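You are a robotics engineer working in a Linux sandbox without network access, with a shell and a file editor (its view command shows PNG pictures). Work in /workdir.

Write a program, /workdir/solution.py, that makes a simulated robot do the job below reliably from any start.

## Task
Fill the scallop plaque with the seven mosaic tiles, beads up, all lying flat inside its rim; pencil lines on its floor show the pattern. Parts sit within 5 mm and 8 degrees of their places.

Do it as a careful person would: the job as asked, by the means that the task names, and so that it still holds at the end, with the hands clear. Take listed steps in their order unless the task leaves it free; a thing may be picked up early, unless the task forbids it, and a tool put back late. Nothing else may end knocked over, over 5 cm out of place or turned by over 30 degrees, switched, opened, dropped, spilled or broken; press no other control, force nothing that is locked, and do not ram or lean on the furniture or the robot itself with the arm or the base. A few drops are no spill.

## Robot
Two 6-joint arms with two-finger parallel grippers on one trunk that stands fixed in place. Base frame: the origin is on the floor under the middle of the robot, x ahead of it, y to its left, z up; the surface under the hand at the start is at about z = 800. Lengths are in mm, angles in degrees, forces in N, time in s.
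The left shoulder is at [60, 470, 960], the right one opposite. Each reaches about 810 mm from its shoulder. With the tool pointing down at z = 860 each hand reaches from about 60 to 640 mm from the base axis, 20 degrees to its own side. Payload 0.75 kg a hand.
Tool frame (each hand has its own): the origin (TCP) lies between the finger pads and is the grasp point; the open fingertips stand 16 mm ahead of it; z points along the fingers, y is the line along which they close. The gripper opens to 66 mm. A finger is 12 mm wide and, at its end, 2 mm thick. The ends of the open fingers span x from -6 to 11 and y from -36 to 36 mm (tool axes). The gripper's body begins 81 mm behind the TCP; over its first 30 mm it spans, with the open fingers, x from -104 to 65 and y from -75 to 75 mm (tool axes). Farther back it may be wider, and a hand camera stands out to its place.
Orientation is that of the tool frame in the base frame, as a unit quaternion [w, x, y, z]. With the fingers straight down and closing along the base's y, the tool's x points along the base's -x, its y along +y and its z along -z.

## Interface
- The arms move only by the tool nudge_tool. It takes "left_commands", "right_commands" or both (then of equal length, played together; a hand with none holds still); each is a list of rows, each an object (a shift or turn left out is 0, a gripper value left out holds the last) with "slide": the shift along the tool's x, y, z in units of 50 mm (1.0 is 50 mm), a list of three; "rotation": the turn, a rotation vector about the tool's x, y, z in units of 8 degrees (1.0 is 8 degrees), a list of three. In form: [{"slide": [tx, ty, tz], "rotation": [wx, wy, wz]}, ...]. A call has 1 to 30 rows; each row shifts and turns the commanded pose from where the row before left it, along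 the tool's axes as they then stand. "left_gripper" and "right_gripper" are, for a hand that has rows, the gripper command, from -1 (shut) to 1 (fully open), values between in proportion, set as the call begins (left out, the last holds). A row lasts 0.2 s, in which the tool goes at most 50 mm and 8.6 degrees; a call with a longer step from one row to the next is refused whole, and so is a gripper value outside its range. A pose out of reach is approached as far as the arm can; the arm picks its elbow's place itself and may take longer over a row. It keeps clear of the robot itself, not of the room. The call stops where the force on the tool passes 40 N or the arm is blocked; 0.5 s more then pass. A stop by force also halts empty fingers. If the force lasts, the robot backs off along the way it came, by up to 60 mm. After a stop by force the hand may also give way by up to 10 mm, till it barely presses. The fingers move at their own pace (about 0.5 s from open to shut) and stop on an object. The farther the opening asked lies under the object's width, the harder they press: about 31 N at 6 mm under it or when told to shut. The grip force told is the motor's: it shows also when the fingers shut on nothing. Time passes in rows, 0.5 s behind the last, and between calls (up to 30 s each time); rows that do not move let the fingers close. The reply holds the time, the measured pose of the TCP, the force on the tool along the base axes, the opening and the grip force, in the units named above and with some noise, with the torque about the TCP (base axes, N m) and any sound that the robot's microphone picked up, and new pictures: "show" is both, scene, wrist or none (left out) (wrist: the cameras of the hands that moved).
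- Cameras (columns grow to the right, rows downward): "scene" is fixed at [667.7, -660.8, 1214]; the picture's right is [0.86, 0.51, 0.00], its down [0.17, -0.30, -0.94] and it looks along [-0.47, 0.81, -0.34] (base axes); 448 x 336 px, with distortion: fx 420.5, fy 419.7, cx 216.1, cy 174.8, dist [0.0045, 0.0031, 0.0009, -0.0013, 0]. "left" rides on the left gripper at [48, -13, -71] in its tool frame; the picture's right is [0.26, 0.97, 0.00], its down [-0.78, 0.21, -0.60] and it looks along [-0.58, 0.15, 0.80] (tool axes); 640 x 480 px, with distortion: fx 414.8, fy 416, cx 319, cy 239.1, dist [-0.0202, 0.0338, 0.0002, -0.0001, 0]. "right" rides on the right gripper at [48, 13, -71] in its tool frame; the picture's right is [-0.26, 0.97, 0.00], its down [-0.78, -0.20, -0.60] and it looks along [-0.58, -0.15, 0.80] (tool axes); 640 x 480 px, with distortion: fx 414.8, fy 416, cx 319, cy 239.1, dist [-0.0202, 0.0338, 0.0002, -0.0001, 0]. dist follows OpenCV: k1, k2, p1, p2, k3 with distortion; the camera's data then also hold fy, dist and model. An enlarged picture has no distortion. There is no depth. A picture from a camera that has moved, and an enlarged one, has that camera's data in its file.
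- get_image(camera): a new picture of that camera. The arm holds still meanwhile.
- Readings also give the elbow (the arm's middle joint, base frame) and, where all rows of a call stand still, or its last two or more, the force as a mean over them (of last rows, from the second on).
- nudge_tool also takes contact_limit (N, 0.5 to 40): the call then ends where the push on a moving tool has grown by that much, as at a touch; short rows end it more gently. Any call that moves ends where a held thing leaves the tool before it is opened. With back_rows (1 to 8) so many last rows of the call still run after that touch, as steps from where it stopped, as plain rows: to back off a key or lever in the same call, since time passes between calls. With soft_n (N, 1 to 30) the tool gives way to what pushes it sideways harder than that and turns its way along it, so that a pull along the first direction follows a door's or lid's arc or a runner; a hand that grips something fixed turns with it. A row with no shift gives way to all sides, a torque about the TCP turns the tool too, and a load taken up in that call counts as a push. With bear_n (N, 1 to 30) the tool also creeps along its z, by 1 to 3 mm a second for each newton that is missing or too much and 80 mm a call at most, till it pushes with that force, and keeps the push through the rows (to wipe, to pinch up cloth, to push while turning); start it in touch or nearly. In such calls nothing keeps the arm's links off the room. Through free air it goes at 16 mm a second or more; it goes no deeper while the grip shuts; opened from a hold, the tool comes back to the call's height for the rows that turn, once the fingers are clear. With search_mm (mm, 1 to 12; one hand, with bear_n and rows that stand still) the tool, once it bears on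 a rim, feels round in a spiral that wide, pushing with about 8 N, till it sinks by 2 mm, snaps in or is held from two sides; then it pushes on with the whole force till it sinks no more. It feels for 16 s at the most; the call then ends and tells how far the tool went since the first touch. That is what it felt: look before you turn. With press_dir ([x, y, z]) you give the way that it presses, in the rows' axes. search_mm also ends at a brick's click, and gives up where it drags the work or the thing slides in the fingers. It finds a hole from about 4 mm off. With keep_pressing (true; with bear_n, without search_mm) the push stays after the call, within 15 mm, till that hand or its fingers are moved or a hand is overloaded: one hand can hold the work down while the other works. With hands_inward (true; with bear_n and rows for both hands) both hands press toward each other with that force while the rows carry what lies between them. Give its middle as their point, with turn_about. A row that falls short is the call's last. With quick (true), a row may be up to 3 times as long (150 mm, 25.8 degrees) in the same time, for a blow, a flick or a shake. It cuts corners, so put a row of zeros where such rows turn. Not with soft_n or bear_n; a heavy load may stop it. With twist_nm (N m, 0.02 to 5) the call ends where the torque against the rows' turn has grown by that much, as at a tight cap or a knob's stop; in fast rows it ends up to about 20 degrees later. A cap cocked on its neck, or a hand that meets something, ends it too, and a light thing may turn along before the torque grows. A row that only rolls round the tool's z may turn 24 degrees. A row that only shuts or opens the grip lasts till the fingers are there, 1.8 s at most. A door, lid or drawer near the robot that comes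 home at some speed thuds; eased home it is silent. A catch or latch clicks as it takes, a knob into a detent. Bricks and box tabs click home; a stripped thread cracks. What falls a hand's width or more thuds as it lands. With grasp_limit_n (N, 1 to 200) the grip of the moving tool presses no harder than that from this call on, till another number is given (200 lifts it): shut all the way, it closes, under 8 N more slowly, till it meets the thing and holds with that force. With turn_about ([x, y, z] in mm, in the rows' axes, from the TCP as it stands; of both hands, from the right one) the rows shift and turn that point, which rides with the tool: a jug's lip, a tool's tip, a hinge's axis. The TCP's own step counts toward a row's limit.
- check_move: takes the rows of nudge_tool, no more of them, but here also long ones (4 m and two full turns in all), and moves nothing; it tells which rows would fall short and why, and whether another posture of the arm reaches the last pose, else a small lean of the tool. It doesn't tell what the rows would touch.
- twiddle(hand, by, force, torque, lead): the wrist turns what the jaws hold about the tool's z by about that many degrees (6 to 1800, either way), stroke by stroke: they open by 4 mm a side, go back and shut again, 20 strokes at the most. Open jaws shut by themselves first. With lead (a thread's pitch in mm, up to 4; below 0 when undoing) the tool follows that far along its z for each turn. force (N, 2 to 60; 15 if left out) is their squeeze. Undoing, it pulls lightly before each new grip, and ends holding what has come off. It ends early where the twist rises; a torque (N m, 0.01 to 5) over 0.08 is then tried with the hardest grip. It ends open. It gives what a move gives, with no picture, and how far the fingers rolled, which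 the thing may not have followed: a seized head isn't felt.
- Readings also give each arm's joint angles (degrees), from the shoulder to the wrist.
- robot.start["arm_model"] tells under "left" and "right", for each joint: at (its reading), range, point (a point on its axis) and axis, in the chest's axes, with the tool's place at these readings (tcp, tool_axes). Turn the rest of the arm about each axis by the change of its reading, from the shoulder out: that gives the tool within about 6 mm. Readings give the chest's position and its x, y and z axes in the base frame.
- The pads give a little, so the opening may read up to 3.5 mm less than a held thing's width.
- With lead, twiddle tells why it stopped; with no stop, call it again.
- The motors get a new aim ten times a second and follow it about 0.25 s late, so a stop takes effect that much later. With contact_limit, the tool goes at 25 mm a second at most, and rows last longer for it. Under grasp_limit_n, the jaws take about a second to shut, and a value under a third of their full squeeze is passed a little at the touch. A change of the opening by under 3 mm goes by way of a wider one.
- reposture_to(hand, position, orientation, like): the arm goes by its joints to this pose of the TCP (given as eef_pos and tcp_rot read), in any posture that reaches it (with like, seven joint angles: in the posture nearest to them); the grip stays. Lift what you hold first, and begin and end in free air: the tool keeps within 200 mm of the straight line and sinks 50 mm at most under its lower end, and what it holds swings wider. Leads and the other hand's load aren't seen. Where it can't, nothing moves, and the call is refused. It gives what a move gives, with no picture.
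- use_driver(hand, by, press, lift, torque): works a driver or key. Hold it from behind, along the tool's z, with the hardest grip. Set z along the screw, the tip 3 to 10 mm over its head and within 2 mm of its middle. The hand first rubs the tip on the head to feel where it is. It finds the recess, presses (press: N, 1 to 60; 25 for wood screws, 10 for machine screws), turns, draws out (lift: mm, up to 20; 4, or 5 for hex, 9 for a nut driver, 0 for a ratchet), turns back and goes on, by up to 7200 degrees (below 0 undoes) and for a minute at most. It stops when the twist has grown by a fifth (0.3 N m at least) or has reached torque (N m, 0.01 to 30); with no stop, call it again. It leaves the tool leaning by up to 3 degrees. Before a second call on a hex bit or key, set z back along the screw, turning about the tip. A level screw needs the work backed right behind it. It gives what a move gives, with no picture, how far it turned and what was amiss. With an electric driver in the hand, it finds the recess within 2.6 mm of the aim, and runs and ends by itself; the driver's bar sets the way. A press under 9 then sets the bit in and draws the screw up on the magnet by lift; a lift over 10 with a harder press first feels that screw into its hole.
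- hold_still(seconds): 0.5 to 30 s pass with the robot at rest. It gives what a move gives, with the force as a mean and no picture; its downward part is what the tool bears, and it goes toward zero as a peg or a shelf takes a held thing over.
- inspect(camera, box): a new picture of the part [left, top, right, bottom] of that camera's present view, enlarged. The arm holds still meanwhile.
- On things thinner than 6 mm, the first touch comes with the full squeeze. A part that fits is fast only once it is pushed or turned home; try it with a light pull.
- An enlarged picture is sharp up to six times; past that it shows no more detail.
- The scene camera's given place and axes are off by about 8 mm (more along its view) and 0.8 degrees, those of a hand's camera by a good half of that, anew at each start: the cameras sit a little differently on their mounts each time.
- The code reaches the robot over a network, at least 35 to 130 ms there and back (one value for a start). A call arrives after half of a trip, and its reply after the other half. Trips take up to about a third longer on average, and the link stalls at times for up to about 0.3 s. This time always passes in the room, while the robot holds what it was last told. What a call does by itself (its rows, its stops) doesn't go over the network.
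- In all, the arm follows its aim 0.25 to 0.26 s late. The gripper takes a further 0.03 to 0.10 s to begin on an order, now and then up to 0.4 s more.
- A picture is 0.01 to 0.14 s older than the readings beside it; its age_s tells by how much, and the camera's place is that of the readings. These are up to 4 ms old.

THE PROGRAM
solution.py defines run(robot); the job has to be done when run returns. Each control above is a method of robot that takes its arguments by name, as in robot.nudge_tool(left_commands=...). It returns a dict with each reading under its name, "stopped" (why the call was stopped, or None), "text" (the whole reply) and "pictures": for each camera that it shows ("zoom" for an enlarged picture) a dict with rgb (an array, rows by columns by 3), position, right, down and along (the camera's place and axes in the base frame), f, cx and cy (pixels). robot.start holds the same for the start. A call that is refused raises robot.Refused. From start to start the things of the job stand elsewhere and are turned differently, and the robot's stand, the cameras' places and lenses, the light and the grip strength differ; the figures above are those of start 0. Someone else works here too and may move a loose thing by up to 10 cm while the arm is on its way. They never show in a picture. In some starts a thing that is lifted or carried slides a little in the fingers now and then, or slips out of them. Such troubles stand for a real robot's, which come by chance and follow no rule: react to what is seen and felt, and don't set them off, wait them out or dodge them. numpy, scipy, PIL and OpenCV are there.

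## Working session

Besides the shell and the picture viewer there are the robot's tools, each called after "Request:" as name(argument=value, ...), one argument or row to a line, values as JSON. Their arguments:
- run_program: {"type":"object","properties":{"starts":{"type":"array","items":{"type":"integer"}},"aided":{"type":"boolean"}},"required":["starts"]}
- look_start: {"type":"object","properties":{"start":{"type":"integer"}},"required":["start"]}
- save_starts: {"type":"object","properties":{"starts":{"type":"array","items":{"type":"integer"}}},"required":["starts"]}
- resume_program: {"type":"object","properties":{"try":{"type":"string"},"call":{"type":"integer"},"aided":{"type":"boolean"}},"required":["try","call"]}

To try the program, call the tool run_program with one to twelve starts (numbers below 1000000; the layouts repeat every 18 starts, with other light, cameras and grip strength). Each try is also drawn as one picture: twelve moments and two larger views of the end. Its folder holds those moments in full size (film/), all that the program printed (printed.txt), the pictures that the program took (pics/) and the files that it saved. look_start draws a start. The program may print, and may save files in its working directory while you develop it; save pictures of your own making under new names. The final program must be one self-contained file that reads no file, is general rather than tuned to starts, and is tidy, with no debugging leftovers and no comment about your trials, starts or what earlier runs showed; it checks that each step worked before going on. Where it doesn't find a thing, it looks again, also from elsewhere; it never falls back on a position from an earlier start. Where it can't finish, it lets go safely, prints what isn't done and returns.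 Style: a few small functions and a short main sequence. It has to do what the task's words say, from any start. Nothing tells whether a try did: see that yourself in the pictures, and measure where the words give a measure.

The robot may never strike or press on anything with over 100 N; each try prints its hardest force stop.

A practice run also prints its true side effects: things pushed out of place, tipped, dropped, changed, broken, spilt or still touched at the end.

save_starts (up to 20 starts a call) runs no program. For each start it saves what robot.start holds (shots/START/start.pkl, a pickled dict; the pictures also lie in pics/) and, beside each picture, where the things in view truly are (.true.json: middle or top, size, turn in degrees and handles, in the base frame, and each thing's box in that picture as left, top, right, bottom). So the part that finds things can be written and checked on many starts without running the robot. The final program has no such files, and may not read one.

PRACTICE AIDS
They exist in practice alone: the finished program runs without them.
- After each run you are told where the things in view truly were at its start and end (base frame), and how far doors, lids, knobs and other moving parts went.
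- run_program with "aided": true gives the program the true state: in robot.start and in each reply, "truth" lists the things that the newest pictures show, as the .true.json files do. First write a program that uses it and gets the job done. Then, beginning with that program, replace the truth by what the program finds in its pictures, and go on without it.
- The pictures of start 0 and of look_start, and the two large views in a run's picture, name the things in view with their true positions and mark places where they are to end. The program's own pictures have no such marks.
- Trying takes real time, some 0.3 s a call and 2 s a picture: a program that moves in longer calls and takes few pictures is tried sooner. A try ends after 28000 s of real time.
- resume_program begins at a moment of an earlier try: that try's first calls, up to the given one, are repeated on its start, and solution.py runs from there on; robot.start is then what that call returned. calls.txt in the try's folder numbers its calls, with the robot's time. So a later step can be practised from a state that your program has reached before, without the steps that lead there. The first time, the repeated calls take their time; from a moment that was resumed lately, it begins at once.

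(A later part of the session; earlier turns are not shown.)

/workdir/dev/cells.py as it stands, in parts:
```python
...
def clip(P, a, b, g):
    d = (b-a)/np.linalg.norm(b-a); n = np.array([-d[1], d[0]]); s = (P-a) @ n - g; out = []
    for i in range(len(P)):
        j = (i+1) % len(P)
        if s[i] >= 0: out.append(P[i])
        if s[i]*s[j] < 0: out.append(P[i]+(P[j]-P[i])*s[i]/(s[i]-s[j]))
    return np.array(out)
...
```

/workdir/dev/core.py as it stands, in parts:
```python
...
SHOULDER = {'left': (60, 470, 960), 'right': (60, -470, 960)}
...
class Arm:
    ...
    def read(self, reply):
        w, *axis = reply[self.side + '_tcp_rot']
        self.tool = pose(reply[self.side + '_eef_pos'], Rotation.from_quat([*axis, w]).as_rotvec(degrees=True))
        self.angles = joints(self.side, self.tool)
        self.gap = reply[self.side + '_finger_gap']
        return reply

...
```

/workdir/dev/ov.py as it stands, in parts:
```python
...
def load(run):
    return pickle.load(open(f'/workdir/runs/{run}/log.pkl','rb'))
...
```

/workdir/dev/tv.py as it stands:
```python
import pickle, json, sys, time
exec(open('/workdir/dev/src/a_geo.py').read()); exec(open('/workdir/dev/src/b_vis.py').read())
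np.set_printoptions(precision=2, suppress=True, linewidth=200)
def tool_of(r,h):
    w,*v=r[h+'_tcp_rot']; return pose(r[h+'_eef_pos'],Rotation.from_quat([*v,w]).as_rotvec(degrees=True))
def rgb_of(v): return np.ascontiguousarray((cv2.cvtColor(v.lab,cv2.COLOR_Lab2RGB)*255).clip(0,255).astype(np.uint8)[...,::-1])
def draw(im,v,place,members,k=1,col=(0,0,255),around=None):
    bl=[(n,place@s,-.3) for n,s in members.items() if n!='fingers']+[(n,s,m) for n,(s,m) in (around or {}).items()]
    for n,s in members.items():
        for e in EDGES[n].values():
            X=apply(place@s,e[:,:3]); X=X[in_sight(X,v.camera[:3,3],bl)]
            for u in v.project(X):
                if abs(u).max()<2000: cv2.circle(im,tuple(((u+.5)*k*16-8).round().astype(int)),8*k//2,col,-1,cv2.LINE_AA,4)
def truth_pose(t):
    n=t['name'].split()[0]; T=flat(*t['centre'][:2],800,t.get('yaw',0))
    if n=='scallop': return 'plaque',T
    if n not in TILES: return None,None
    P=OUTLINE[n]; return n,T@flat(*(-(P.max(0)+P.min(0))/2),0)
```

Request:
run_program(
  starts=[0],
)

```text
start 0: the program ran to its end; ended at 390 s after 257 calls; force stops 0; side effects: none; picture: runs/014_start0/film.png
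truly, at the start (base frame, mm): scallop plaque middle [423.0, 157.0, 811.0], turned 7.0 degrees; yellow mosaic tile middle [404.0, 8.0, 812.0], turned 39.0 degrees; teal mosaic tile middle [312.0, -146.0, 812.0], turned -21.0 degrees; pink mosaic tile middle [536.0, 437.0, 812.0], turned 65.0 degrees; blue mosaic tile middle [412.0, 355.0, 812.0], turned -22.0 degrees; purple mosaic tile middle [444.0, -137.0, 812.0], turned -1.0 degrees; green mosaic tile middle [313.0, 304.0, 812.0], turned 2.0 degrees; orange mosaic tile middle [389.0, 439.0, 812.0], turned 1.0 degrees; cream chipboard tag middle [655.0, 300.0, 801.0], turned -94.0 degrees; dark tag with a powdered star middle [655.0, 395.0, 801.0], turned -81.0 degrees
truly, at the end (base frame, mm): scallop plaque middle [423.0, 157.0, 811.0], turned 7.0 degrees; yellow mosaic tile middle [404.0, 8.0, 812.0], turned 39.0 degrees; teal mosaic tile middle [312.0, -146.0, 812.0], turned -21.0 degrees; pink mosaic tile middle [536.0, 437.0, 812.0], turned 65.0 degrees; blue mosaic tile middle [412.0, 355.0, 812.0], turned -22.0 degrees; purple mosaic tile middle [444.0, -137.0, 812.0], turned -1.0 degrees; green mosaic tile middle [313.0, 304.0, 812.0], turned 2.0 degrees; orange mosaic tile middle [389.0, 439.0, 812.0], turned 1.0 degrees; pale pink flower middle [748.0, -165.0, 827.0], turned -90.0 degrees; cream chipboard tag middle [655.0, 300.0, 801.0], turned -94.0 degrees; violet flower on the panel middle [778.0, -182.0, 828.0], turned -90.0 degrees; dark tag with a powdered star middle [655.0, 395.0, 801.0], turned -81.0 degrees; big blue lace flower middle [799.0, -227.0, 833.0], turned -90.0 degrees; glass craft mat middle [780.0, -329.0, 802.0], turned -91.0 degrees; collage panel middle [815.0, -224.0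, 826.0], turned -90.0 degrees; printed sheet of ice creams middle [712.0, 17.0, 801.0], its own corners [[663.0, 59.0, 800.0], [661.0, -21.0, 800.0], [761.0, -24.0, 800.0], [763.0, 56.0, 800.0]], 100% lying open
calls 257 robot s 390.3 real s 334 cpu 2
```

```bash
cd /workdir/dev; cat > c9.py <<'EOF'
import pickle,sys,numpy as np
exec(open('/workdir/dev/core.py').read())
np.set_printoptions(precision=2, suppress=True, linewidth=200)
L=pickle.load(open('/workdir/runs/014_start0/log.pkl','rb'))
for side in SHOULDER:
    sg=-1 if side=='left' else 1
    Q=[];A=[];M=[]
    for tag,aims,rep in L['rec']:
        ja=np.array(rep[side+'_joint angles']); Q.append([sg*ja[0],ja[1]+11.2,ja[3]-11.2,sg*ja[4],ja[5],sg*ja[6]]); A.append(aims[side]); M.append(tag)
    Q,A,M=map(np.array,(Q,A,M))
    for mode in dict.fromkeys(M):
        i=np.nonzero(M==mode)[0][1:]; res=[]
        for j in (0,2,3,4,5):
            best=min((np.std(Q[i,j]-np.clip(Q[i-1,j],A[i,j]-d-h,A[i,j]-d+h)-0)**2+np.mean(Q[i,j]-np.clip(Q[i-1,j],A[i,j]-d-h,A[i,j]-d+h))**2,d,h) for d in np.arange(-1,1,.02) for h in np.arange(0,.7,.02))
            res.append('rms %.2f d %5.2f h %.2f'%(best[0]**.5,best[1],best[2]))
        print(side,'%-7s'%mode,' | '.join(res))
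    if side=='left':
        for i in range(1,20): print(A[i]-A[i-1],A[i]-Q[i])
EOF
python3 c9.py
```

```text
left one     rms 0.07 d -0.02 h 0.14 | rms 0.12 d -0.26 h 0.34 | rms 0.13 d  0.00 h 0.10 | rms 0.18 d -0.08 h 0.20 | rms 0.16 d -0.08 h 0.26
left five    rms 0.10 d -0.08 h 0.16 | rms 0.13 d -0.32 h 0.32 | rms 0.12 d -0.08 h 0.10 | rms 0.20 d -0.10 h 0.16 | rms 0.18 d -0.18 h 0.28
left wiggle  rms 0.06 d -0.22 h 0.10 | rms 0.09 d -0.42 h 0.34 | rms 0.13 d -0.04 h 0.16 | rms 0.12 d  0.02 h 0.22 | rms 0.13 d -0.30 h 0.12
left rest    rms 0.09 d -0.28 h 0.08 | rms 0.12 d -0.44 h 0.32 | rms 0.12 d -0.02 h 0.08 | rms 0.12 d  0.00 h 0.20 | rms 0.15 d -0.40 h 0.16
left repo    rms 0.06 d  0.00 h 0.10 | rms 0.11 d -0.28 h 0.30 | rms 0.13 d  0.04 h 0.20 | rms 0.14 d -0.10 h 0.22 | rms 0.17 d -0.04 h 0.18
[-0.18  0.    0.29 -0.79 -0.28 -0.03] [ 0.07 -0.29 -0.41 -0.39 -0.27 -0.03]
[ 0.63  0.    0.43 -0.28  0.04  0.91] [ 0.1  -0.29 -0.18 -0.08  0.17  0.08]
[-0.92  0.   -0.15 -0.34  0.77 -0.19] [-0.12 -0.29 -0.32 -0.02  0.34 -0.11]
[ 0.11  0.    0.4   1.16 -0.72 -0.08] [-0.01 -0.39  0.08  0.34 -0.28 -0.19]
[ 0.13  0.   -0.07 -0.11  1.03 -0.83] [ 0.11 -0.49 -0.09  0.03  0.15 -0.12]
[ 0.62  0.   -0.1  -1.11 -0.26  1.02] [ 0.13 -0.49 -0.19 -0.18 -0.11  0.4 ]
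[-0.06  0.    0.42  0.22 -0.48 -0.96] [ 0.07 -0.49  0.23  0.04 -0.39 -0.36]
[-0.73  0.   -0.8   0.9   0.45  0.18] [-0.15 -0.49 -0.57  0.14  0.16 -0.18]
[ 0.89  0.   -0.22 -1.04 -0.63  0.53] [ 0.24 -0.49 -0.69 -0.2   0.02  0.35]
[-0.41  0.    0.85  0.47  0.3  -0.63] [-0.17 -0.49  0.16  0.26  0.03 -0.28]
[0.39 0.   0.12 0.63 0.24 0.88] [ 0.11 -0.49  0.17  0.19 -0.03  0.3 ]
[-0.47  0.   -0.89  0.02 -0.11 -1.23] [-0.25 -0.49 -0.62  0.01 -0.15 -0.23]
[-0.32  0.   -0.11  0.12 -0.22  1.32] [-0.17 -0.59 -0.43  0.03 -0.36  0.49]
[ 0.01  0.    0.95 -0.77  0.4  -0.95] [-0.06 -0.59  0.11 -0.14  0.04 -0.46]
[ 0.55  0.   -0.99  0.87 -1.   -0.12] [ 0.09 -0.59 -0.77 -0.07 -0.26 -0.28]
[-0.39  0.   -0.33 -0.73  0.57  0.28] [-0.2  -0.59 -0.5   0.09 -0.09 -0.11]
[ 0.5   0.    1.04 -0.25  0.66 -0.36] [ 0.1  -0.59  0.23 -0.16 -0.04 -0.37]
[-0.83  0.    0.13  0.45 -1.    1.12] [-0.13 -0.59  0.16  0.19 -0.23  0.35]
[ 0.01  0.   -0.87 -0.05  0.47  0.01] [-0.11 -0.59 -0.41  0.14 -0.17  0.26]
right one     rms 0.05 d  0.00 h 0.12 | rms 0.15 d -0.34 h 0.34 | rms 0.08 d -0.04 h 0.20 | rms 0.15 d -0.14 h 0.18 | rms 0.12 d -0.02 h 0.22
right five    rms 0.07 d -0.08 h 0.14 | rms 0.19 d -0.28 h 0.32 | rms 0.16 d  0.10 h 0.20 | rms 0.20 d -0.06 h 0.22 | rms 0.14 d -0.24 h 0.16
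right wiggle  rms 0.07 d -0.06 h 0.14 | rms 0.19 d -0.16 h 0.34 | rms 0.12 d  0.10 h 0.16 | rms 0.21 d -0.18 h 0.28 | rms 0.11 d -0.30 h 0.20
right rest    rms 0.06 d -0.06 h 0.10 | rms 0.22 d -0.18 h 0.30 | rms 0.13 d  0.06 h 0.10 | rms 0.17 d -0.02 h 0.10 | rms 0.14 d -0.22 h 0.12
right repo    rms 0.05 d  0.00 h 0.12 | rms 0.15 d -0.42 h 0.34 | rms 0.13 d  0.02 h 0.18 | rms 0.16 d -0.02 h 0.16 | rms 0.14 d  0.04 h 0.18
```

```bash
cd /workdir; f() { awk -v a=$2 -v b=$3 '{n=substr($1,2)+0} n>=a && n<=b' runs/$1/trace.txt | cut -c1-200; }; f 013_start3 465 592 | grep -E "track" | cut -c1-120; f 013_start0 14 29; cd dev; python3 ov.py 013_start3 4 470 500 530 552 590 600 640 720 plain top
```

```text
[466 623]   track green [-0.4  7.4 51.5 -1.4  0.7  0.1] clear -7.3 0.15 662 bead [ 2.5 12.4] axis 16.8 yaw 164.5 0.81
[468 627]   track green [-2.3 -2.  29.4 -0.9  0.6  0.3] clear -3.0 0.80 703 bead [ 2.4 12.5] axis 16.6 yaw 164.6 0.81
[470 629]   track green [-1.   0.1 26.4  0.  -0.1  0.4] clear -1.4 0.82 681 bead [ 2.4 12.6] axis 16.5 yaw 164.5 0.82
[472 631]   track green [ 2.   3.4 30.7  0.9 -0.4 -0.1] clear -3.7 0.80 688 bead [ 2.4 12.7] axis 16.5 yaw 164.4 0.80
[474 633]   track green [ 1.1  0.7 19.3  0.3 -0.3  0.1] clear -1.4 0.80 675 bead [ 2.4 12.6] axis 16.4 yaw 164.4 0.81
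[476 635]   track green [ 0.9  1.4 13.2  0.6 -0.1  0.1] clear -1.4 0.80 659 bead [ 2.3 12.7] axis 16.5 yaw 164.4 0.81
[478 637]   track green [ 0.  -2.3  7.7 -0.5  0.4  0.1] clear -1.6 0.78 649 bead [ 2.3 12.7] axis 16.5 yaw 164.5 0.82
[480 639]   track green [ 0.4 -0.1 15.5 -0.3  0.   0. ] clear -1.0 0.80 662 bead [ 2.3 12.7] axis 16.5 yaw 164.5 0.81
[482 641]   track green [-0.4  1.3 15.7  0.3  0.1  0.1] clear -1.2 0.79 661 bead [ 2.3 12.7] axis 16.5 yaw 164.4 0.81
[484 643]   track green [ 0.9  1.6 15.4  0.5 -0.3  0.2] clear -1.7 0.79 669 bead [ 2.3 12.7] axis 16.5 yaw 164.4 0.81
[486 645]   track green [ 0.9  0.9 12.8  0.7 -0.1  0.1] clear -1.1 0.79 654 bead [ 2.3 12.7] axis 16.5 yaw 164.4 0.81
[488 647]   track green [ 0.4 -1.5 19.6 -0.6  0.3  0.2] clear -1.7 0.81 693 bead [ 2.4 12.6] axis 16.5 yaw 164.5 0.82
[490 649]   track green [ 0.9 -0.9 14.8 -0.  -0.1  0.2] clear -1.9 0.80 660 bead [ 2.3 12.6] axis 16.4 yaw 164.5 0.82
[492 651]   track green [ 1.1  1.7 16.2  0.7 -0.2  0.1] clear -1.8 0.81 674 bead [ 2.3 12.7] axis 16.4 yaw 164.5 0.82
[494 653]   track green [-1.4 -2.2 -0.3 -0.5  0.6  0.4] clear -2.0 0.77 525 bead [ 2.9 11.7] axis 16.4 yaw 164.8 0.81
[496 655]   track green [-1.  -3.   7.6 -1.3  0.9 -0.3] clear -1.9 0.73 581 bead [ 2.5 12.4] axis 16.4 yaw 164.7 0.78
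[498 657]   track green [ 0.3 -0.3 14.3 -0.2 -0.1 -0.2] clear -1.0 0.74 657 bead [ 2.3 12.7] axis 16.4 yaw 164.6 0.81
[500 659]   track green [-0.9 -0.2 10.8  0.1  0.4  0.2] clear -1.5 0.73 617 bead [ 2.3 12.7] axis 16.4 yaw 164.6 0.81
[502 661]   track green [ 1.3  0.2 11.1  0.3 -0.3  0.2] clear -1.8 0.74 657 bead [ 2.3 12.7] axis 16.4 yaw 164.6 0.82
[504 664]   track green [-0.9 -0.8 15.7 -0.3  0.3  0.3] clear -1.4 0.75 648 bead [ 2.3 12.7] axis 16.4 yaw 164.7 0.82
[506 666]   track green [ 3.6  1.7 20.4  0.5 -0.3 -0.2] clear -3.1 0.75 673 bead [ 2.3 12.7] axis 16.3 yaw 164.5 0.82
[508 668]   track green [ 0.8 -0.4 12.1  0.5  0.1 -0.3] clear -1.5 0.74 655 bead [ 2.3 12.7] axis 16.3 yaw 164.6 0.82
[510 670]   track green [ 2.1  1.5 14.8  0.6 -0.2 -0. ] clear -2.0 0.74 677 bead [ 2.3 12.7] axis 16.3 yaw 164.6 0.82
[512 672]   track green [ 0.1 -1.3 16.7 -0.5  0.3  0.4] clear -1.4 0.75 675 bead [ 2.3 12.7] axis 16.4 yaw 164.7 0.82
[514 674]   track green [-0.6  1.4 17.2  0.1 -0.2 -0.1] clear -1.4 0.74 670 bead [ 2.3 12.7] axis 16.4 yaw 164.7 0.82
[516 676]   track green [ 0.4  3.1 17.2  0.6 -0.3  0.4] clear -3.1 0.73 669 bead [ 2.3 12.8] axis 16.4 yaw 164.6 0.81
[518 678]   track green [ 1.6  1.4 12.8  0.4 -0.4 -0.2] clear -1.6 0.72 663 bead [ 2.3 12.8] axis 16.4 yaw 164.6 0.81
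[520 680]   track green [-0.9 -0.7 19.1 -0.2  0.4  0.4] clear -1.4 0.76 668 bead [ 2.3 12.7] axis 16.4 yaw 164.8 0.82
[522 683]   track green [ 1.5  1.9 20.9  0.2 -0.2  0.4] clear -2.2 0.76 676 bead [ 2.3 12.7] axis 16.3 yaw 164.7 0.81
[524 685]   track green [ 0.5  0.5 14.   0.3  0.1  0.1] clear -0.9 0.74 661 bead [ 2.3 12.7] axis 16.3 yaw 164.7 0.83
[526 687]   track green [ 2.4  2.  10.8  0.7  0.1  0.1] clear -2.5 0.72 648 bead [ 2.4 12.6] axis 16.5 yaw 164.7 0.82
[528 689]   track green [ 0.9 -1.3 16.2 -0.1  0.1  0. ] clear -1.9 0.77 673 bead [ 2.3 12.7] axis 16.4 yaw 164.8 0.83
[530 691]   track green [ 0.8 -1.5 14.3 -0.  -0.   0.1] clear -2.0 0.76 661 bead [ 2.3 12.6] axis 16.4 yaw 164.8 0.82
[532 693]   track green [ 2.3  2.4 18.7  0.8 -0.3 -0. ] clear -2.9 0.74 678 bead [ 2.3 12.7] axis 16.3 yaw 164.7 0.82
[534 695]   track green [-0.5 -1.9  1.2 -0.4  0.9  0.1] clear -1.2 0.73 574 bead [ 2.6 12.2] axis 16.6 yaw 164.9 0.82
[536 698]   track green [ 0.3 -3.2 11.5 -1.   0.4  0.1] clear -2.3 0.69 649 bead [ 2.5 12.5] axis 16.5 yaw 164.9 0.79
[538 700]   track green [ 1.6  1.8 17.3  0.4 -0.1  0. ] clear -2.0 0.69 677 bead [ 2.3 12.7] axis 16.4 yaw 164.8 0.82
[540 702]   track green [ 1.4 -0.3 13.2  0.2 -0.3  0. ] clear -2.0 0.71 674 bead [ 2.3 12.7] axis 16.4 yaw 164.8 0.83
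[542 704]   track green [ 2.6  3.1 17.8  0.5 -0.2 -0.3] clear -3.6 0.70 680 bead [ 2.3 12.7] axis 16.3 yaw 164.8 0.83
[544 706]   track green [-1.5 -0.6 15.1 -0.2  0.4  0.7] clear -1.9 0.69 656 bead [ 2.4 12.6] axis 16.3 yaw 164.9 0.81
[546 708]   track green [ 1.2 -0.4 17.6  0.1  0.   0. ] clear -1.9 0.71 673 bead [ 2.3 12.7] axis 16.3 yaw 164.9 0.81
[548 710]   track green [ 5.1  3.9 20.2  1.1 -0.8 -0.1] clear -5.3 0.69 688 bead [ 2.3 12.7] axis 16.3 yaw 164.8 0.82
[550 712]   track green [ 0.5 -2.3  8.  -0.4  0.6 -0.1] clear -2.1 0.69 651 bead [ 2.3 12.7] axis 16.4 yaw 164.9 0.81
[552 714]   track green [ 1.9 -1.3 13.9 -0.5  0.2 -0.2] clear -2.8 0.71 673 bead [ 2.3 12.7] axis 16.3 yaw 164.9 0.82
[590 768]   track green [-3.9 -0.2 50.5  1.4 -2.5  0. ] clear -4.4 0.34 384 bead [ 3.8 10.2] axis -9.1 yaw -60.4 0.73
[592 772]   track green [ 3.7 -0.5 38.5  0.1  3.8  1.3] clear -4.7 0.69 345 bead [ 3.8 10.2] axis -9.1 yaw -60.5 0.75
[14 38]       step l [379.   38.2 911.1] err [-1.9  2.2 -3.1] [0.3 0.2 0.1] droop [-0.0, -0.7, -1.2, 0.0, 0.3, -0.0] 66.1
[15 38]  locate yellow [407.3   9.5 797.5   1.3   1.6  42.2] [(np.float64(0.78), 142)]
[16 40]       step l [409.1   8.2 858.7] err [ 1.2 -3.4 -1.2] [-0.3 -0.1 -0. ] droop [-0.0, -1.2, -0.3, 0.1, 0.3, -0.0] 66.1
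[18 42]       step l [408.1   7.8 847.3] err [-0.6  1.3 -3.8] [0.4 0.1 0. ] droop [-0.0, -1.3, -0.5, -0.0, 0.4, 0.0] 33.9
[20 44]       step l [408.5   7.9 837.4] err [-0.6  0.6 -0. ] [0.2 0.1 0.1] droop [-0.0, -1.3, -0.5, -0.0, 0.3, 0.2] 33.9
[22 46]       step l [408.7   7.9 830.8] err [ 0.2  0.7 -1. ] [0.4 0.3 0.1] droop [-0.1, -1.5, -0.2, -0.0, -0.1, 0.2] 33.9
[24 48]       step l [408.7   8.  826.9] err [-0.5 -0.  -1.8] [ 0.1  0.1 -0.1] droop [-0.0, -2.9, -0.2, -0.0, -0.1, 0.1] 33.9
[26 50]       step l [409.2   8.  826.8] err [ 0.7 -2.4  8.3] [-0.8 -0.6 -0.2] droop [-0.0, -2.3, -0.2, 0.0, 0.2, 0.1] 33.9
[28 52]       step l [408.6   7.6 826.7] err [ 0.1 -0.6  9.2] [-0.3 -0.2 -0.1] droop [-0.0, -1.6, -0.1, 0.0, -0.2, 0.1] 33.9
[29 52] SETBACK the fingers do not get round the bead of the yellow tile
[29 52] ROUTE yellow [406.8   9.  799.4   0.9   1.8  41.9] 23 cost 4.0 left 300 -9 None
```

View /workdir/dev/v.png

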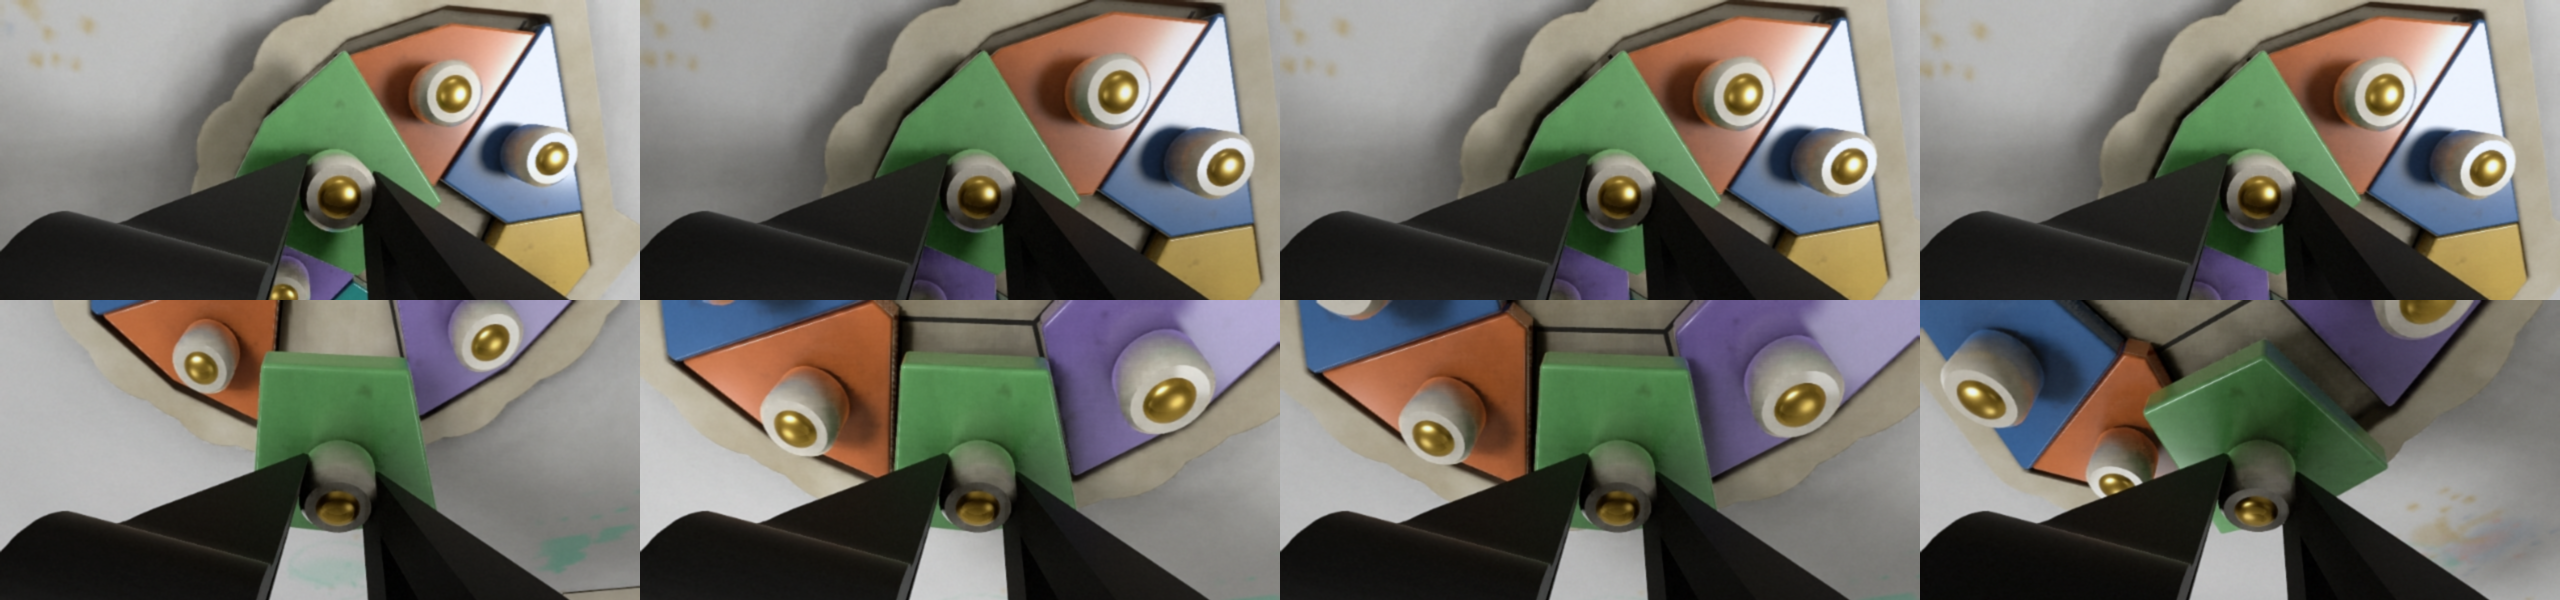

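```bash
cd /workdir; ls dev dev/src runs; cat dev/build.sh; cat dev/src/a_geo.py dev/src/b_vis.py
```

```text
dev:
ba.py
ba_plaque.py
ba_tiles.py
ba_tiles2.py
base.py
build.sh
c1.py
c2.py
c3.py
c4.py
c5.py
c6.py
c7.py
c8.py
c9.py
cells.py
col.py
core.py
crop.py
fing.py
geo.py
gl1.py
id1.py
id2.py
js.py
js2.py
m0.png
m1.png
m2.png
m3.png
m4.png
m5.png
mg.py
miss.py
mont.py
old
outl.py
ov.py
plaque_ba.pkl
rh.py
rim_stack.npy
scale.py
src
t1.py
t2.py
t3.py
t4.py
t5.py
tiles_ba.pkl
track0.py
tv.py
v.png
v2.png

dev/src:
a_geo.py
b_vis.py
c_arm.py
d_job.py
x_gl.py
x_id.py
x_w.py
z_dbg.py

runs:
002_start1
003_start0
004_start14
005_start0
006_start0
007_start0
008_start2
009_start0
009_start9
010_start0
010_start3
010_start7
010_start9
011_start0
011_start3
011_start9
012_start0
012_start3
012_start9
013_start0
013_start3
013_start7
013_start9
014_start0
cd /workdir/dev/src; cat a_geo.py b_vis.py c_arm.py d_job.py > ../core.py
if [ "$1" = final ]; then cp ../core.py /workdir/solution.py; else cat ../core.py $1 z_dbg.py > /workdir/solution.py; fi
"""Fill the scallop plaque with its seven mosaic tiles.

Each tile is taken by its bead and guided into its cell by the hand's camera: models of the
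tiles and of the plaque are fitted to the edges in the pictures. A tile that no arm can bring
to its cell in one go is set down on a free spot of the table and taken up anew.
Lengths are in mm, angles in degrees, and poses are 4 x 4 matrices.
"""
import itertools

import cv2
import numpy as np
from numpy.linalg import inv, norm
from scipy.optimize import minimize
from scipy.spatial.transform import Rotation


class Setback(Exception):
    """A step did not work out; the tile has to be looked for and tried again."""


# ---------------------------------------------------------------- poses

def pose(shift=(0, 0, 0), turn=(0, 0, 0)):
    matrix = np.eye(4)
    matrix[:3, :3] = Rotation.from_rotvec(turn, degrees=True).as_matrix()
    matrix[:3, 3] = shift
    return matrix


def flat(x, y, z, yaw=0):
    return pose((x, y, z), (0, 0, yaw))


def up(height):
    return flat(0, 0, height)


def yaw_of(place):
    return np.degrees(np.arctan2(place[1, 0], place[0, 0]))


def between(a, b):
    """The shift and the turn that lead from pose a to pose b, in the axes of a."""
    step = inv(a) @ b
    return np.r_[step[:3, 3], Rotation.from_matrix(step[:3, :3]).as_rotvec(degrees=True)]


def apply(matrix, points):
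    return points @ matrix[:3, :3].T + matrix[:3, 3]


def at_height(polygon, z):
    return np.c_[polygon, np.full(len(polygon), z)]


def circle(radius, corners):
    angle = np.arange(corners) * 2 * np.pi / corners
    return radius * np.c_[np.cos(angle), np.sin(angle)]


def mirrored(half):
    return np.r_[half, np.array(half)[::-1] * (-1, 1)]


def sides(polygon):
    """Outward normals and offsets of the sides of a counter-clockwise polygon."""
    normals = (np.roll(polygon, -1, 0) - polygon)[:, ::-1] * (1, -1)
    normals /= norm(normals, axis=1, keepdims=True)
    return normals, (normals * polygon).sum(1)


# ---------------------------------------------------------------- the parts

TABLE, FLOOR, RIM = 800., 16., 22.5
THICK, BEAD, BEAD_TOP, BEAD_RADIUS, CAP_RADIUS = 6.5, 15., 22.8, 9., 5.
WELL = mirrored([(24.24, -65.46), (81.05, 2.94), (67.57, 31.88), (44.97, 53.4), (15.77, 65.05)])
SHELL = mirrored([
    (41.5, -78.7), (44.7, -75.5), (44.7, -58.3), (89.2, -4.7), (91.6, -.4), (92.1, 3.6), (89.2, 12.1), (89.7, 15.8),
    (89.3, 21), (87, 26.6), (84.4, 29.9), (79.1, 34), (76.3, 38.9), (72.7, 42.8), (69.6, 51), (65.7, 55.1),
    (60.9, 57.8), (54.9, 59.4), (49.6, 63.5), (46, 65.1), (41.8, 70.2), (36.3, 73.7), (30.7, 75), (22.7, 74.3),
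    (18.9, 75.6), (12.4, 76.3), (7.5, 79.2), (2.5, 80.7)])
HUBS = np.array([(-28.75, -34.99), (21.68, -24.39), (23.42, 5.98), (20.11, 11.01), (-10.78, 20.53), (-23.21, 12.44)])
SPOKES = np.array([(-37.48, -45.33), (38.18, -45.62), (79.6, 5.96), (40.56, 55.46), (-13.53, 64.79), (-68.3, 23.73)])
# name: hue, chroma, place of the bead and outline of the tile in the plaque; in the order of laying
TILES = {
    'yellow': (89, 48, (1.2, -47.1), [(-23.9, -64.7), (23.9, -64.7), (38.6, -47), (21.5, -24.9), (-28.5, -35.4), (-38.4, -47.2)]),
    'teal': (192, 25, (-48.7, -6.1), [(-70.5, 23.8), (-80.2, 3.1), (-39.1, -46.4), (-29.2, -34.8), (-23.8, 12.1)]),
    'blue': (273, 26, (45.3, -13.3), [(39.3, -46.2), (80.2, 3.1), (79.1, 5.5), (23.9, 5.5), (22.2, -24.2)]),
    'purple': (304, 35, (-34.5, 36), [(-14, 64.3), (-15.6, 64.3), (-44.6, 52.8), (-66.9, 31.4), (-70.1, 24.7), (-23.3, 13), (-11.3, 20.8)]),
    'orange': (52, 44, (48.1, 23.9), [(78.6, 6.5), (66.9, 31.4), (44.6, 52.8), (40.6, 54.3), (20.7, 11.1), (23.7, 6.5)]),
    'green': (140, 36, (10.1, 41.2), [(39.7, 54.7), (15.6, 64.3), (-13, 64.3), (-10.3, 20.9), (19.8, 11.6)]),
    'pink': (24, 25, (-3, -7.3), [(-28.2, -34.4), (21.2, -24), (22.9, 5.8), (19.8, 10.6), (-10.7, 20), (-22.7, 12.1)]),
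}
COLOUR = {name: tile[:2] for name, tile in TILES.items()} | {'gold': (88, 42), 'wood': (91, 13)}
CELL = {name: flat(*tile[2], FLOOR) for name, tile in TILES.items()}
OUTLINE = {name: np.subtract(tile[3], tile[2]) for name, tile in TILES.items()}
FINGER = np.array([(-6.6, 33.85, -4.3), (-1.3, 32.75, 15.2), (8.6, 32.75, 15.2), (8.6, 34.35, 15.2), (13, 41.4, -4.3)])


def edge_points(path, closed=True, trim=1.2, facing=(-1, 1)):
    """Points along a path, with its direction; the channel of an edge is higher to its left.

    The edge counts only where the cosine between its right side and the way to the eye is in facing.
    """
    rows = []
    for a, b in zip(path, np.roll(path, -1, 0) if closed else path[1:]):
        length = norm(b - a)
        way = (b - a) / length
        spots = np.arange(trim + (length - 2 * trim) % 1.5 / 2, length - trim, 1.5) if trim else [length / 2]
        rows += [np.r_[a + way * spot, way, facing] for spot in spots]
    return np.array(rows)


def prism(polygon, bottom, top, grow=0.):
    """A convex solid as rows of planes (normal, offset)."""
    normals, offsets = sides(polygon)
    return np.r_[np.c_[normals, 0 * offsets, offsets + grow], [(0, 0, 1, top + grow), (0, 0, -1, grow - bottom)]]


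def plaque_edges():
    strokes = [*zip(HUBS, np.roll(HUBS, -1, 0)), *zip(HUBS, SPOKES)]
    parts = [edge_points(at_height(WELL[::-1], RIM))]
    for stroke in strokes:
        for line in np.array(stroke), np.array(stroke[::-1]):
            parts.append(edge_points(at_height(line - .45 * sides(line)[0][0], FLOOR + .3), False, 3))
    return {'light': np.concatenate(parts), 'wood': edge_points(at_height(SHELL, RIM))}


def tile_edges(name):
    """The glazed sides lose their colour at a grazing view; then the colour ends at the upper edge."""
    slab = [edge_points(at_height(OUTLINE[name], z), facing=facing) for z, facing in ((THICK, (-1, .45)), (0, (.36, 1)))]
    return {name: np.concatenate(slab), 'gold': edge_points(at_height(circle(CAP_RADIUS, 30), BEAD_TOP), trim=0)}


def solids(name, grow):
    if name == 'plaque':
        inner = zip(WELL, np.roll(WELL, -1, 0))
        return [prism(np.array([a, a * 1.12, b * 1.12, b]), 0, RIM, -.3) for a, b in inner]
    return [prism(OUTLINE[name], 0, THICK, grow), prism(circle(BEAD_RADIUS + 1, 10), THICK, BEAD_TOP - .5)]


EDGES = {name: tile_edges(name) for name in TILES} | {'plaque': plaque_edges()}
EDGES['fingers'] = {'dark': np.r_[edge_points(FINGER[::-1], False, .6), edge_points(FINGER * (1, -1, 1), False, .6)]}


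# ---------------------------------------------------------------- seeing

def white_of(picture):
    rgb = picture['rgb'].reshape(-1, 3) / 255
    level = rgb.min(1)
    return np.median(rgb[level >= np.percentile(level, 80)], 0)


def camera_of(picture):
    axes = np.c_[picture['right'], picture['down'], picture['along']]
    return pose(picture['position'], Rotation.from_matrix(axes).as_rotvec(degrees=True))


class View:
    """A picture without distortion and colour cast, with the pose of its camera."""

    def __init__(self, picture, white):
        f, cx, cy, rgb = picture['f'], picture['cx'], picture['cy'], picture['rgb']
        self.lens = np.array([(f, 0, cx), (0, f, cy), (0, 0, 1.)])
        lens = np.array([(f, 0, cx), (0, picture.get('fy', f), cy), (0, 0, 1.)])
        maps = cv2.initUndistortRectifyMap(lens, picture.get('dist'), None, self.lens, rgb.shape[1::-1], cv2.CV_32F)
        rgb = cv2.remap(np.float32(rgb / 255 * .8 / white), *maps, cv2.INTER_LINEAR, borderMode=cv2.BORDER_REPLICATE)
        self.lab = cv2.cvtColor(cv2.GaussianBlur(rgb, (0, 0), .7), cv2.COLOR_RGB2Lab)
        self.chroma = norm(self.lab[..., 1:], axis=2)
        dark = np.uint8((self.lab[..., 0] < 28) & (self.chroma < 7) | (self.lab[..., 0] < 14))
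        self.hidden = cv2.dilate(cv2.morphologyEx(dark, cv2.MORPH_OPEN, np.ones((9, 9))), np.ones((9, 9))) > 0
        self.camera = camera_of(picture)
        self.channels = {'dark': -self.lab[..., 0] / 40}

    def channel(self, name):
        """How much of a colour each pixel has; NaN where the robot hides the view."""
        if name not in self.channels:
            if name == 'light':
                level = self.lab[..., 0] / 30
            elif name == 'tinted':
                level = self.chroma / 16
            else:
                hue, chroma = COLOUR[name]
                turned = (self.lab[..., 1] + 1j * self.lab[..., 2]) * np.exp(-1j * np.radians(hue))
                level = np.clip((turned.real - 1.3 * np.maximum(abs(turned.imag) - 3, 0)) / chroma, 0, 1.3)
                level += (name == 'wood') * self.lab[..., 0] / 30
            self.channels[name] = np.float32(np.where(self.hidden, np.nan, level))
        return self.channels[name]

    def project(self, points):
        rays = apply(inv(self.camera), points) @ self.lens.T
        return rays[..., :2] / np.maximum(rays[..., 2:], 1)

    def sample(self, image, pixels):
        return cv2.remap(image, np.float32(pixels), None, cv2.INTER_LINEAR, borderValue=np.nan)


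def in_sight(points, eye, blockers):
    """Which points can be seen from the eye past the given (name, pose, growth) of things."""
    clear = np.ones(len(points), bool)
    for name, place, grow in blockers:
        start, end = apply(inv(place), points), apply(inv(place), eye)
        for planes in solids(name, grow):
            slope = (end - start) @ planes[:, :3].T + 1e-9
            cut = (planes[:, 3] - start @ planes[:, :3].T) / slope
            clear &= np.where(slope < 0, cut, 0).max(1).clip(0) >= np.where(slope > 0, cut, 1).min(1)
    return clear


def edge_offsets(view, channel, points, ways, reach):
    """For edge points in camera axes: the way to the picture's edge, its gradient and its weight."""
    slant = points[:, :2] / points[:, 2:]
    normal = (ways[:, :2] - slant * ways[:, 2:])[:, ::-1] * (-1, 1)
    normal /= norm(normal, axis=1, keepdims=True)
    scale = view.lens[0, 0] / points[:, 2:]
    sigma = np.maximum(reach * scale, 1.1)
    steps = np.linspace(-3, 3, 41) * sigma
    pixels = (slant * view.lens[0, 0] + view.lens[:2, 2])[:, None] + steps[..., None] * normal[:, None]
    profile = view.sample(view.channel(channel), pixels)
    drop = np.nan_to_num(-np.diff(profile) - .012 * np.diff(steps)).clip(0)
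    steps = (steps[:, 1:] + steps[:, :-1]) / 2
    pull = drop * np.exp(-.5 * (steps / sigma) ** 2)
    mass = pull.sum(1)
    offset = (pull * steps).sum(1) / (mass + 1e-6) / scale[:, 0]
    weight = np.where(np.isnan(profile[:, 20]), np.nan, mass ** 2 / (mass ** 2 + .15 ** 2))
    return offset, np.c_[normal, -(normal * slant).sum(1)], weight


def fit(view, guess, members, slack, reach=4., around=None):
    """Fit a rigid group of things, {name: pose in the group}, to the edges in a view.

    slack tells how far the guess may be off along and about each axis, and around holds other
    things that may be in the way. Gives the pose, the share of the edge points in sight that
    lie on an edge, and their number.
    """
    parts = [(channel, apply(spot, edge[:, :3]), edge[:, 3:6] @ spot[:3, :3].T, edge[:, 6:])
             for name, spot in members.items() for channel, edge in EDGES[name].items()]
    points, along, facing = (np.concatenate(column) for column in list(zip(*parts))[1:])
    place, firmness = guess, np.diag(.7 ** 2 / np.square(slack))
    for step, sigma in enumerate(np.r_[np.geomspace(reach, .3, 14), [.3] * 4]):
        to_camera = inv(view.camera) @ place
        if step % 6 == 0:
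            eye = inv(to_camera)[:3, 3]
            blockers = [(name, spot, -.3) for name, spot in members.items() if name != 'fingers']
            blockers += [(name, inv(place) @ spot, margin) for name, (spot, margin) in (around or {}).items()]
            cosine = np.cross(eye - points, along)[:, 2] / norm(eye - points, axis=1)
            seen = in_sight(points, eye, blockers) & (cosine >= facing[:, 0]) & (cosine <= facing[:, 1])
        found = [edge_offsets(view, channel, apply(to_camera, spots), ways @ to_camera[:3, :3].T, sigma)
                 for channel, spots, ways, _ in parts]
        offset, gradient, weight = map(np.concatenate, zip(*found))
        used = seen & ~np.isnan(weight)
        gradient = gradient @ to_camera[:3, :3]
        rows = np.c_[gradient, np.radians(np.cross(points, gradient))][used]
        weighted = rows.T * weight[used]
        change = np.linalg.solve(weighted @ rows + firmness, weighted @ offset[used] + firmness @ between(place, guess))
        place = place @ pose(change[:3], change[3:])
    return place, weight[used].sum() / (used.sum() + 10), int(used.sum())


def fit_held(view, tool, name, held, reach):
    """Fit a tile whose bead lies between the finger pads; gives its pose in the tool and the share found."""
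    x, _, z = apply(held, np.array([0, 0, BEAD]))
    pivot = pose((x, 0, z), (0, np.degrees(np.arctan2(held[0, 2], held[2, 2])), 0))
    seat = flat(0, 0, -BEAD, yaw_of(inv(pivot) @ held))
    place, share, _ = fit(view, tool @ pivot, {name: seat}, np.array((1, .3, 1, .2, 1, 2)) * reach, reach)
    return inv(tool) @ place @ seat, share


def guesses(view, name, near, radius):
    """Places near a point where the colours look like the thing lying flat, the best first."""
    if name == 'plaque':
        outline, channel, top, pitch, hole = SHELL, 'tinted', RIM - 4, 4., 0
    else:
        outline, channel, top, pitch, hole = OUTLINE[name], name, THICK, 2., 6
    half, count = 28, int(radius / pitch) + 28
    grid = np.stack(np.meshgrid(*[np.arange(-count, count + 1) * pitch] * 2, [top]), -1)[:, :, 0] + near
    ground = np.nan_to_num((view.sample(view.channel(channel), view.project(grid)) - .38) * 4).clip(-1, 1)
    peaks = []
    for yaw in range(0, 360, 8):
        corners = apply(flat(0, 0, 0, yaw), at_height(outline, 0))[:, :2] / pitch + half
        inside = cv2.fillPoly(np.zeros((2 * half + 1,) * 2, np.float32), [np.int32(corners * 16)], 1, shift=4)
        stamp = cv2.circle(2 * inside - cv2.dilate(inside, np.ones((9, 9))), (half, half), hole, 0, -1)
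        _, score, _, (i, j) = cv2.minMaxLoc(cv2.matchTemplate(ground, stamp / abs(stamp).sum(), cv2.TM_CCORR))
        peaks.append((score, flat(*grid[j + half, i + half] - (0, 0, top), yaw)))
    tops = [now for before, now, after in zip(peaks[-1:] + peaks, peaks, peaks[1:] + peaks)
            if now[0] >= max(before[0], after[0])]
    tops.sort(key=lambda peak: -peak[0])
    return [place for score, place in tops[:5] if score > max(.35, tops[0][0] - .2)]


def likeness(view, name, place):
    """How well the patch of a tile's colour covers its face at a pose; 0 where the hue is another's."""
    face = np.array(list(itertools.product(range(-60, 60, 2), range(-60, 60, 2), [THICK])))
    eye, (normals, offsets) = apply(inv(place), view.camera[:3, 3]), sides(OUTLINE[name])
    under = face + (face - eye) * THICK / (eye[2] - THICK)
    beyond, beyond_foot = ((points[:, :2] @ normals.T - offsets).max(1) for points in (face, under))
    pixels = view.project(apply(place, face))[None]
    level = view.sample(view.channel(name), pixels)[0]
    seen = ~np.isnan(level) & in_sight(face + (0, 0, .5), eye, [(name, np.eye(4), -.3)])
    inside, outside = seen & (beyond < 0), seen & (0 < beyond) & (beyond < 12) & (beyond_foot > 0)
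    _, a, b = view.sample(view.lab, pixels)[0][inside].sum(0)
    if abs((np.degrees(np.arctan2(b, a)) - COLOUR[name][0] + 180) % 360 - 180) > 16 or not inside.any():
        return 0
    return 1 - ((level[inside] < .38).sum() + (level[outside] > .38).sum()) / inside.sum()


def locate(view, name, near, radius, members=None, around=None):
    """The pose of a thing that lies at or near a pose, or None if it does not show clearly."""
    best, best_score = None, 0
    for guess in [near, *guesses(view, name, near[:3, 3], radius)]:
        reach, least = (5., 200) if name == 'plaque' else (3., 70)
        place, share, count = fit(view, guess, members or {name: np.eye(4)}, (20, 20, 12, 3, 3, 15), reach, around)
        if share > .58 and count > least and abs(place[2, 3] - TABLE - 10) < 45:
            alike = 1 if name == 'plaque' else likeness(view, name, place)
            if alike > .5 and share + alike > best_score:
                best, best_score = place, share + alike
    return best
```

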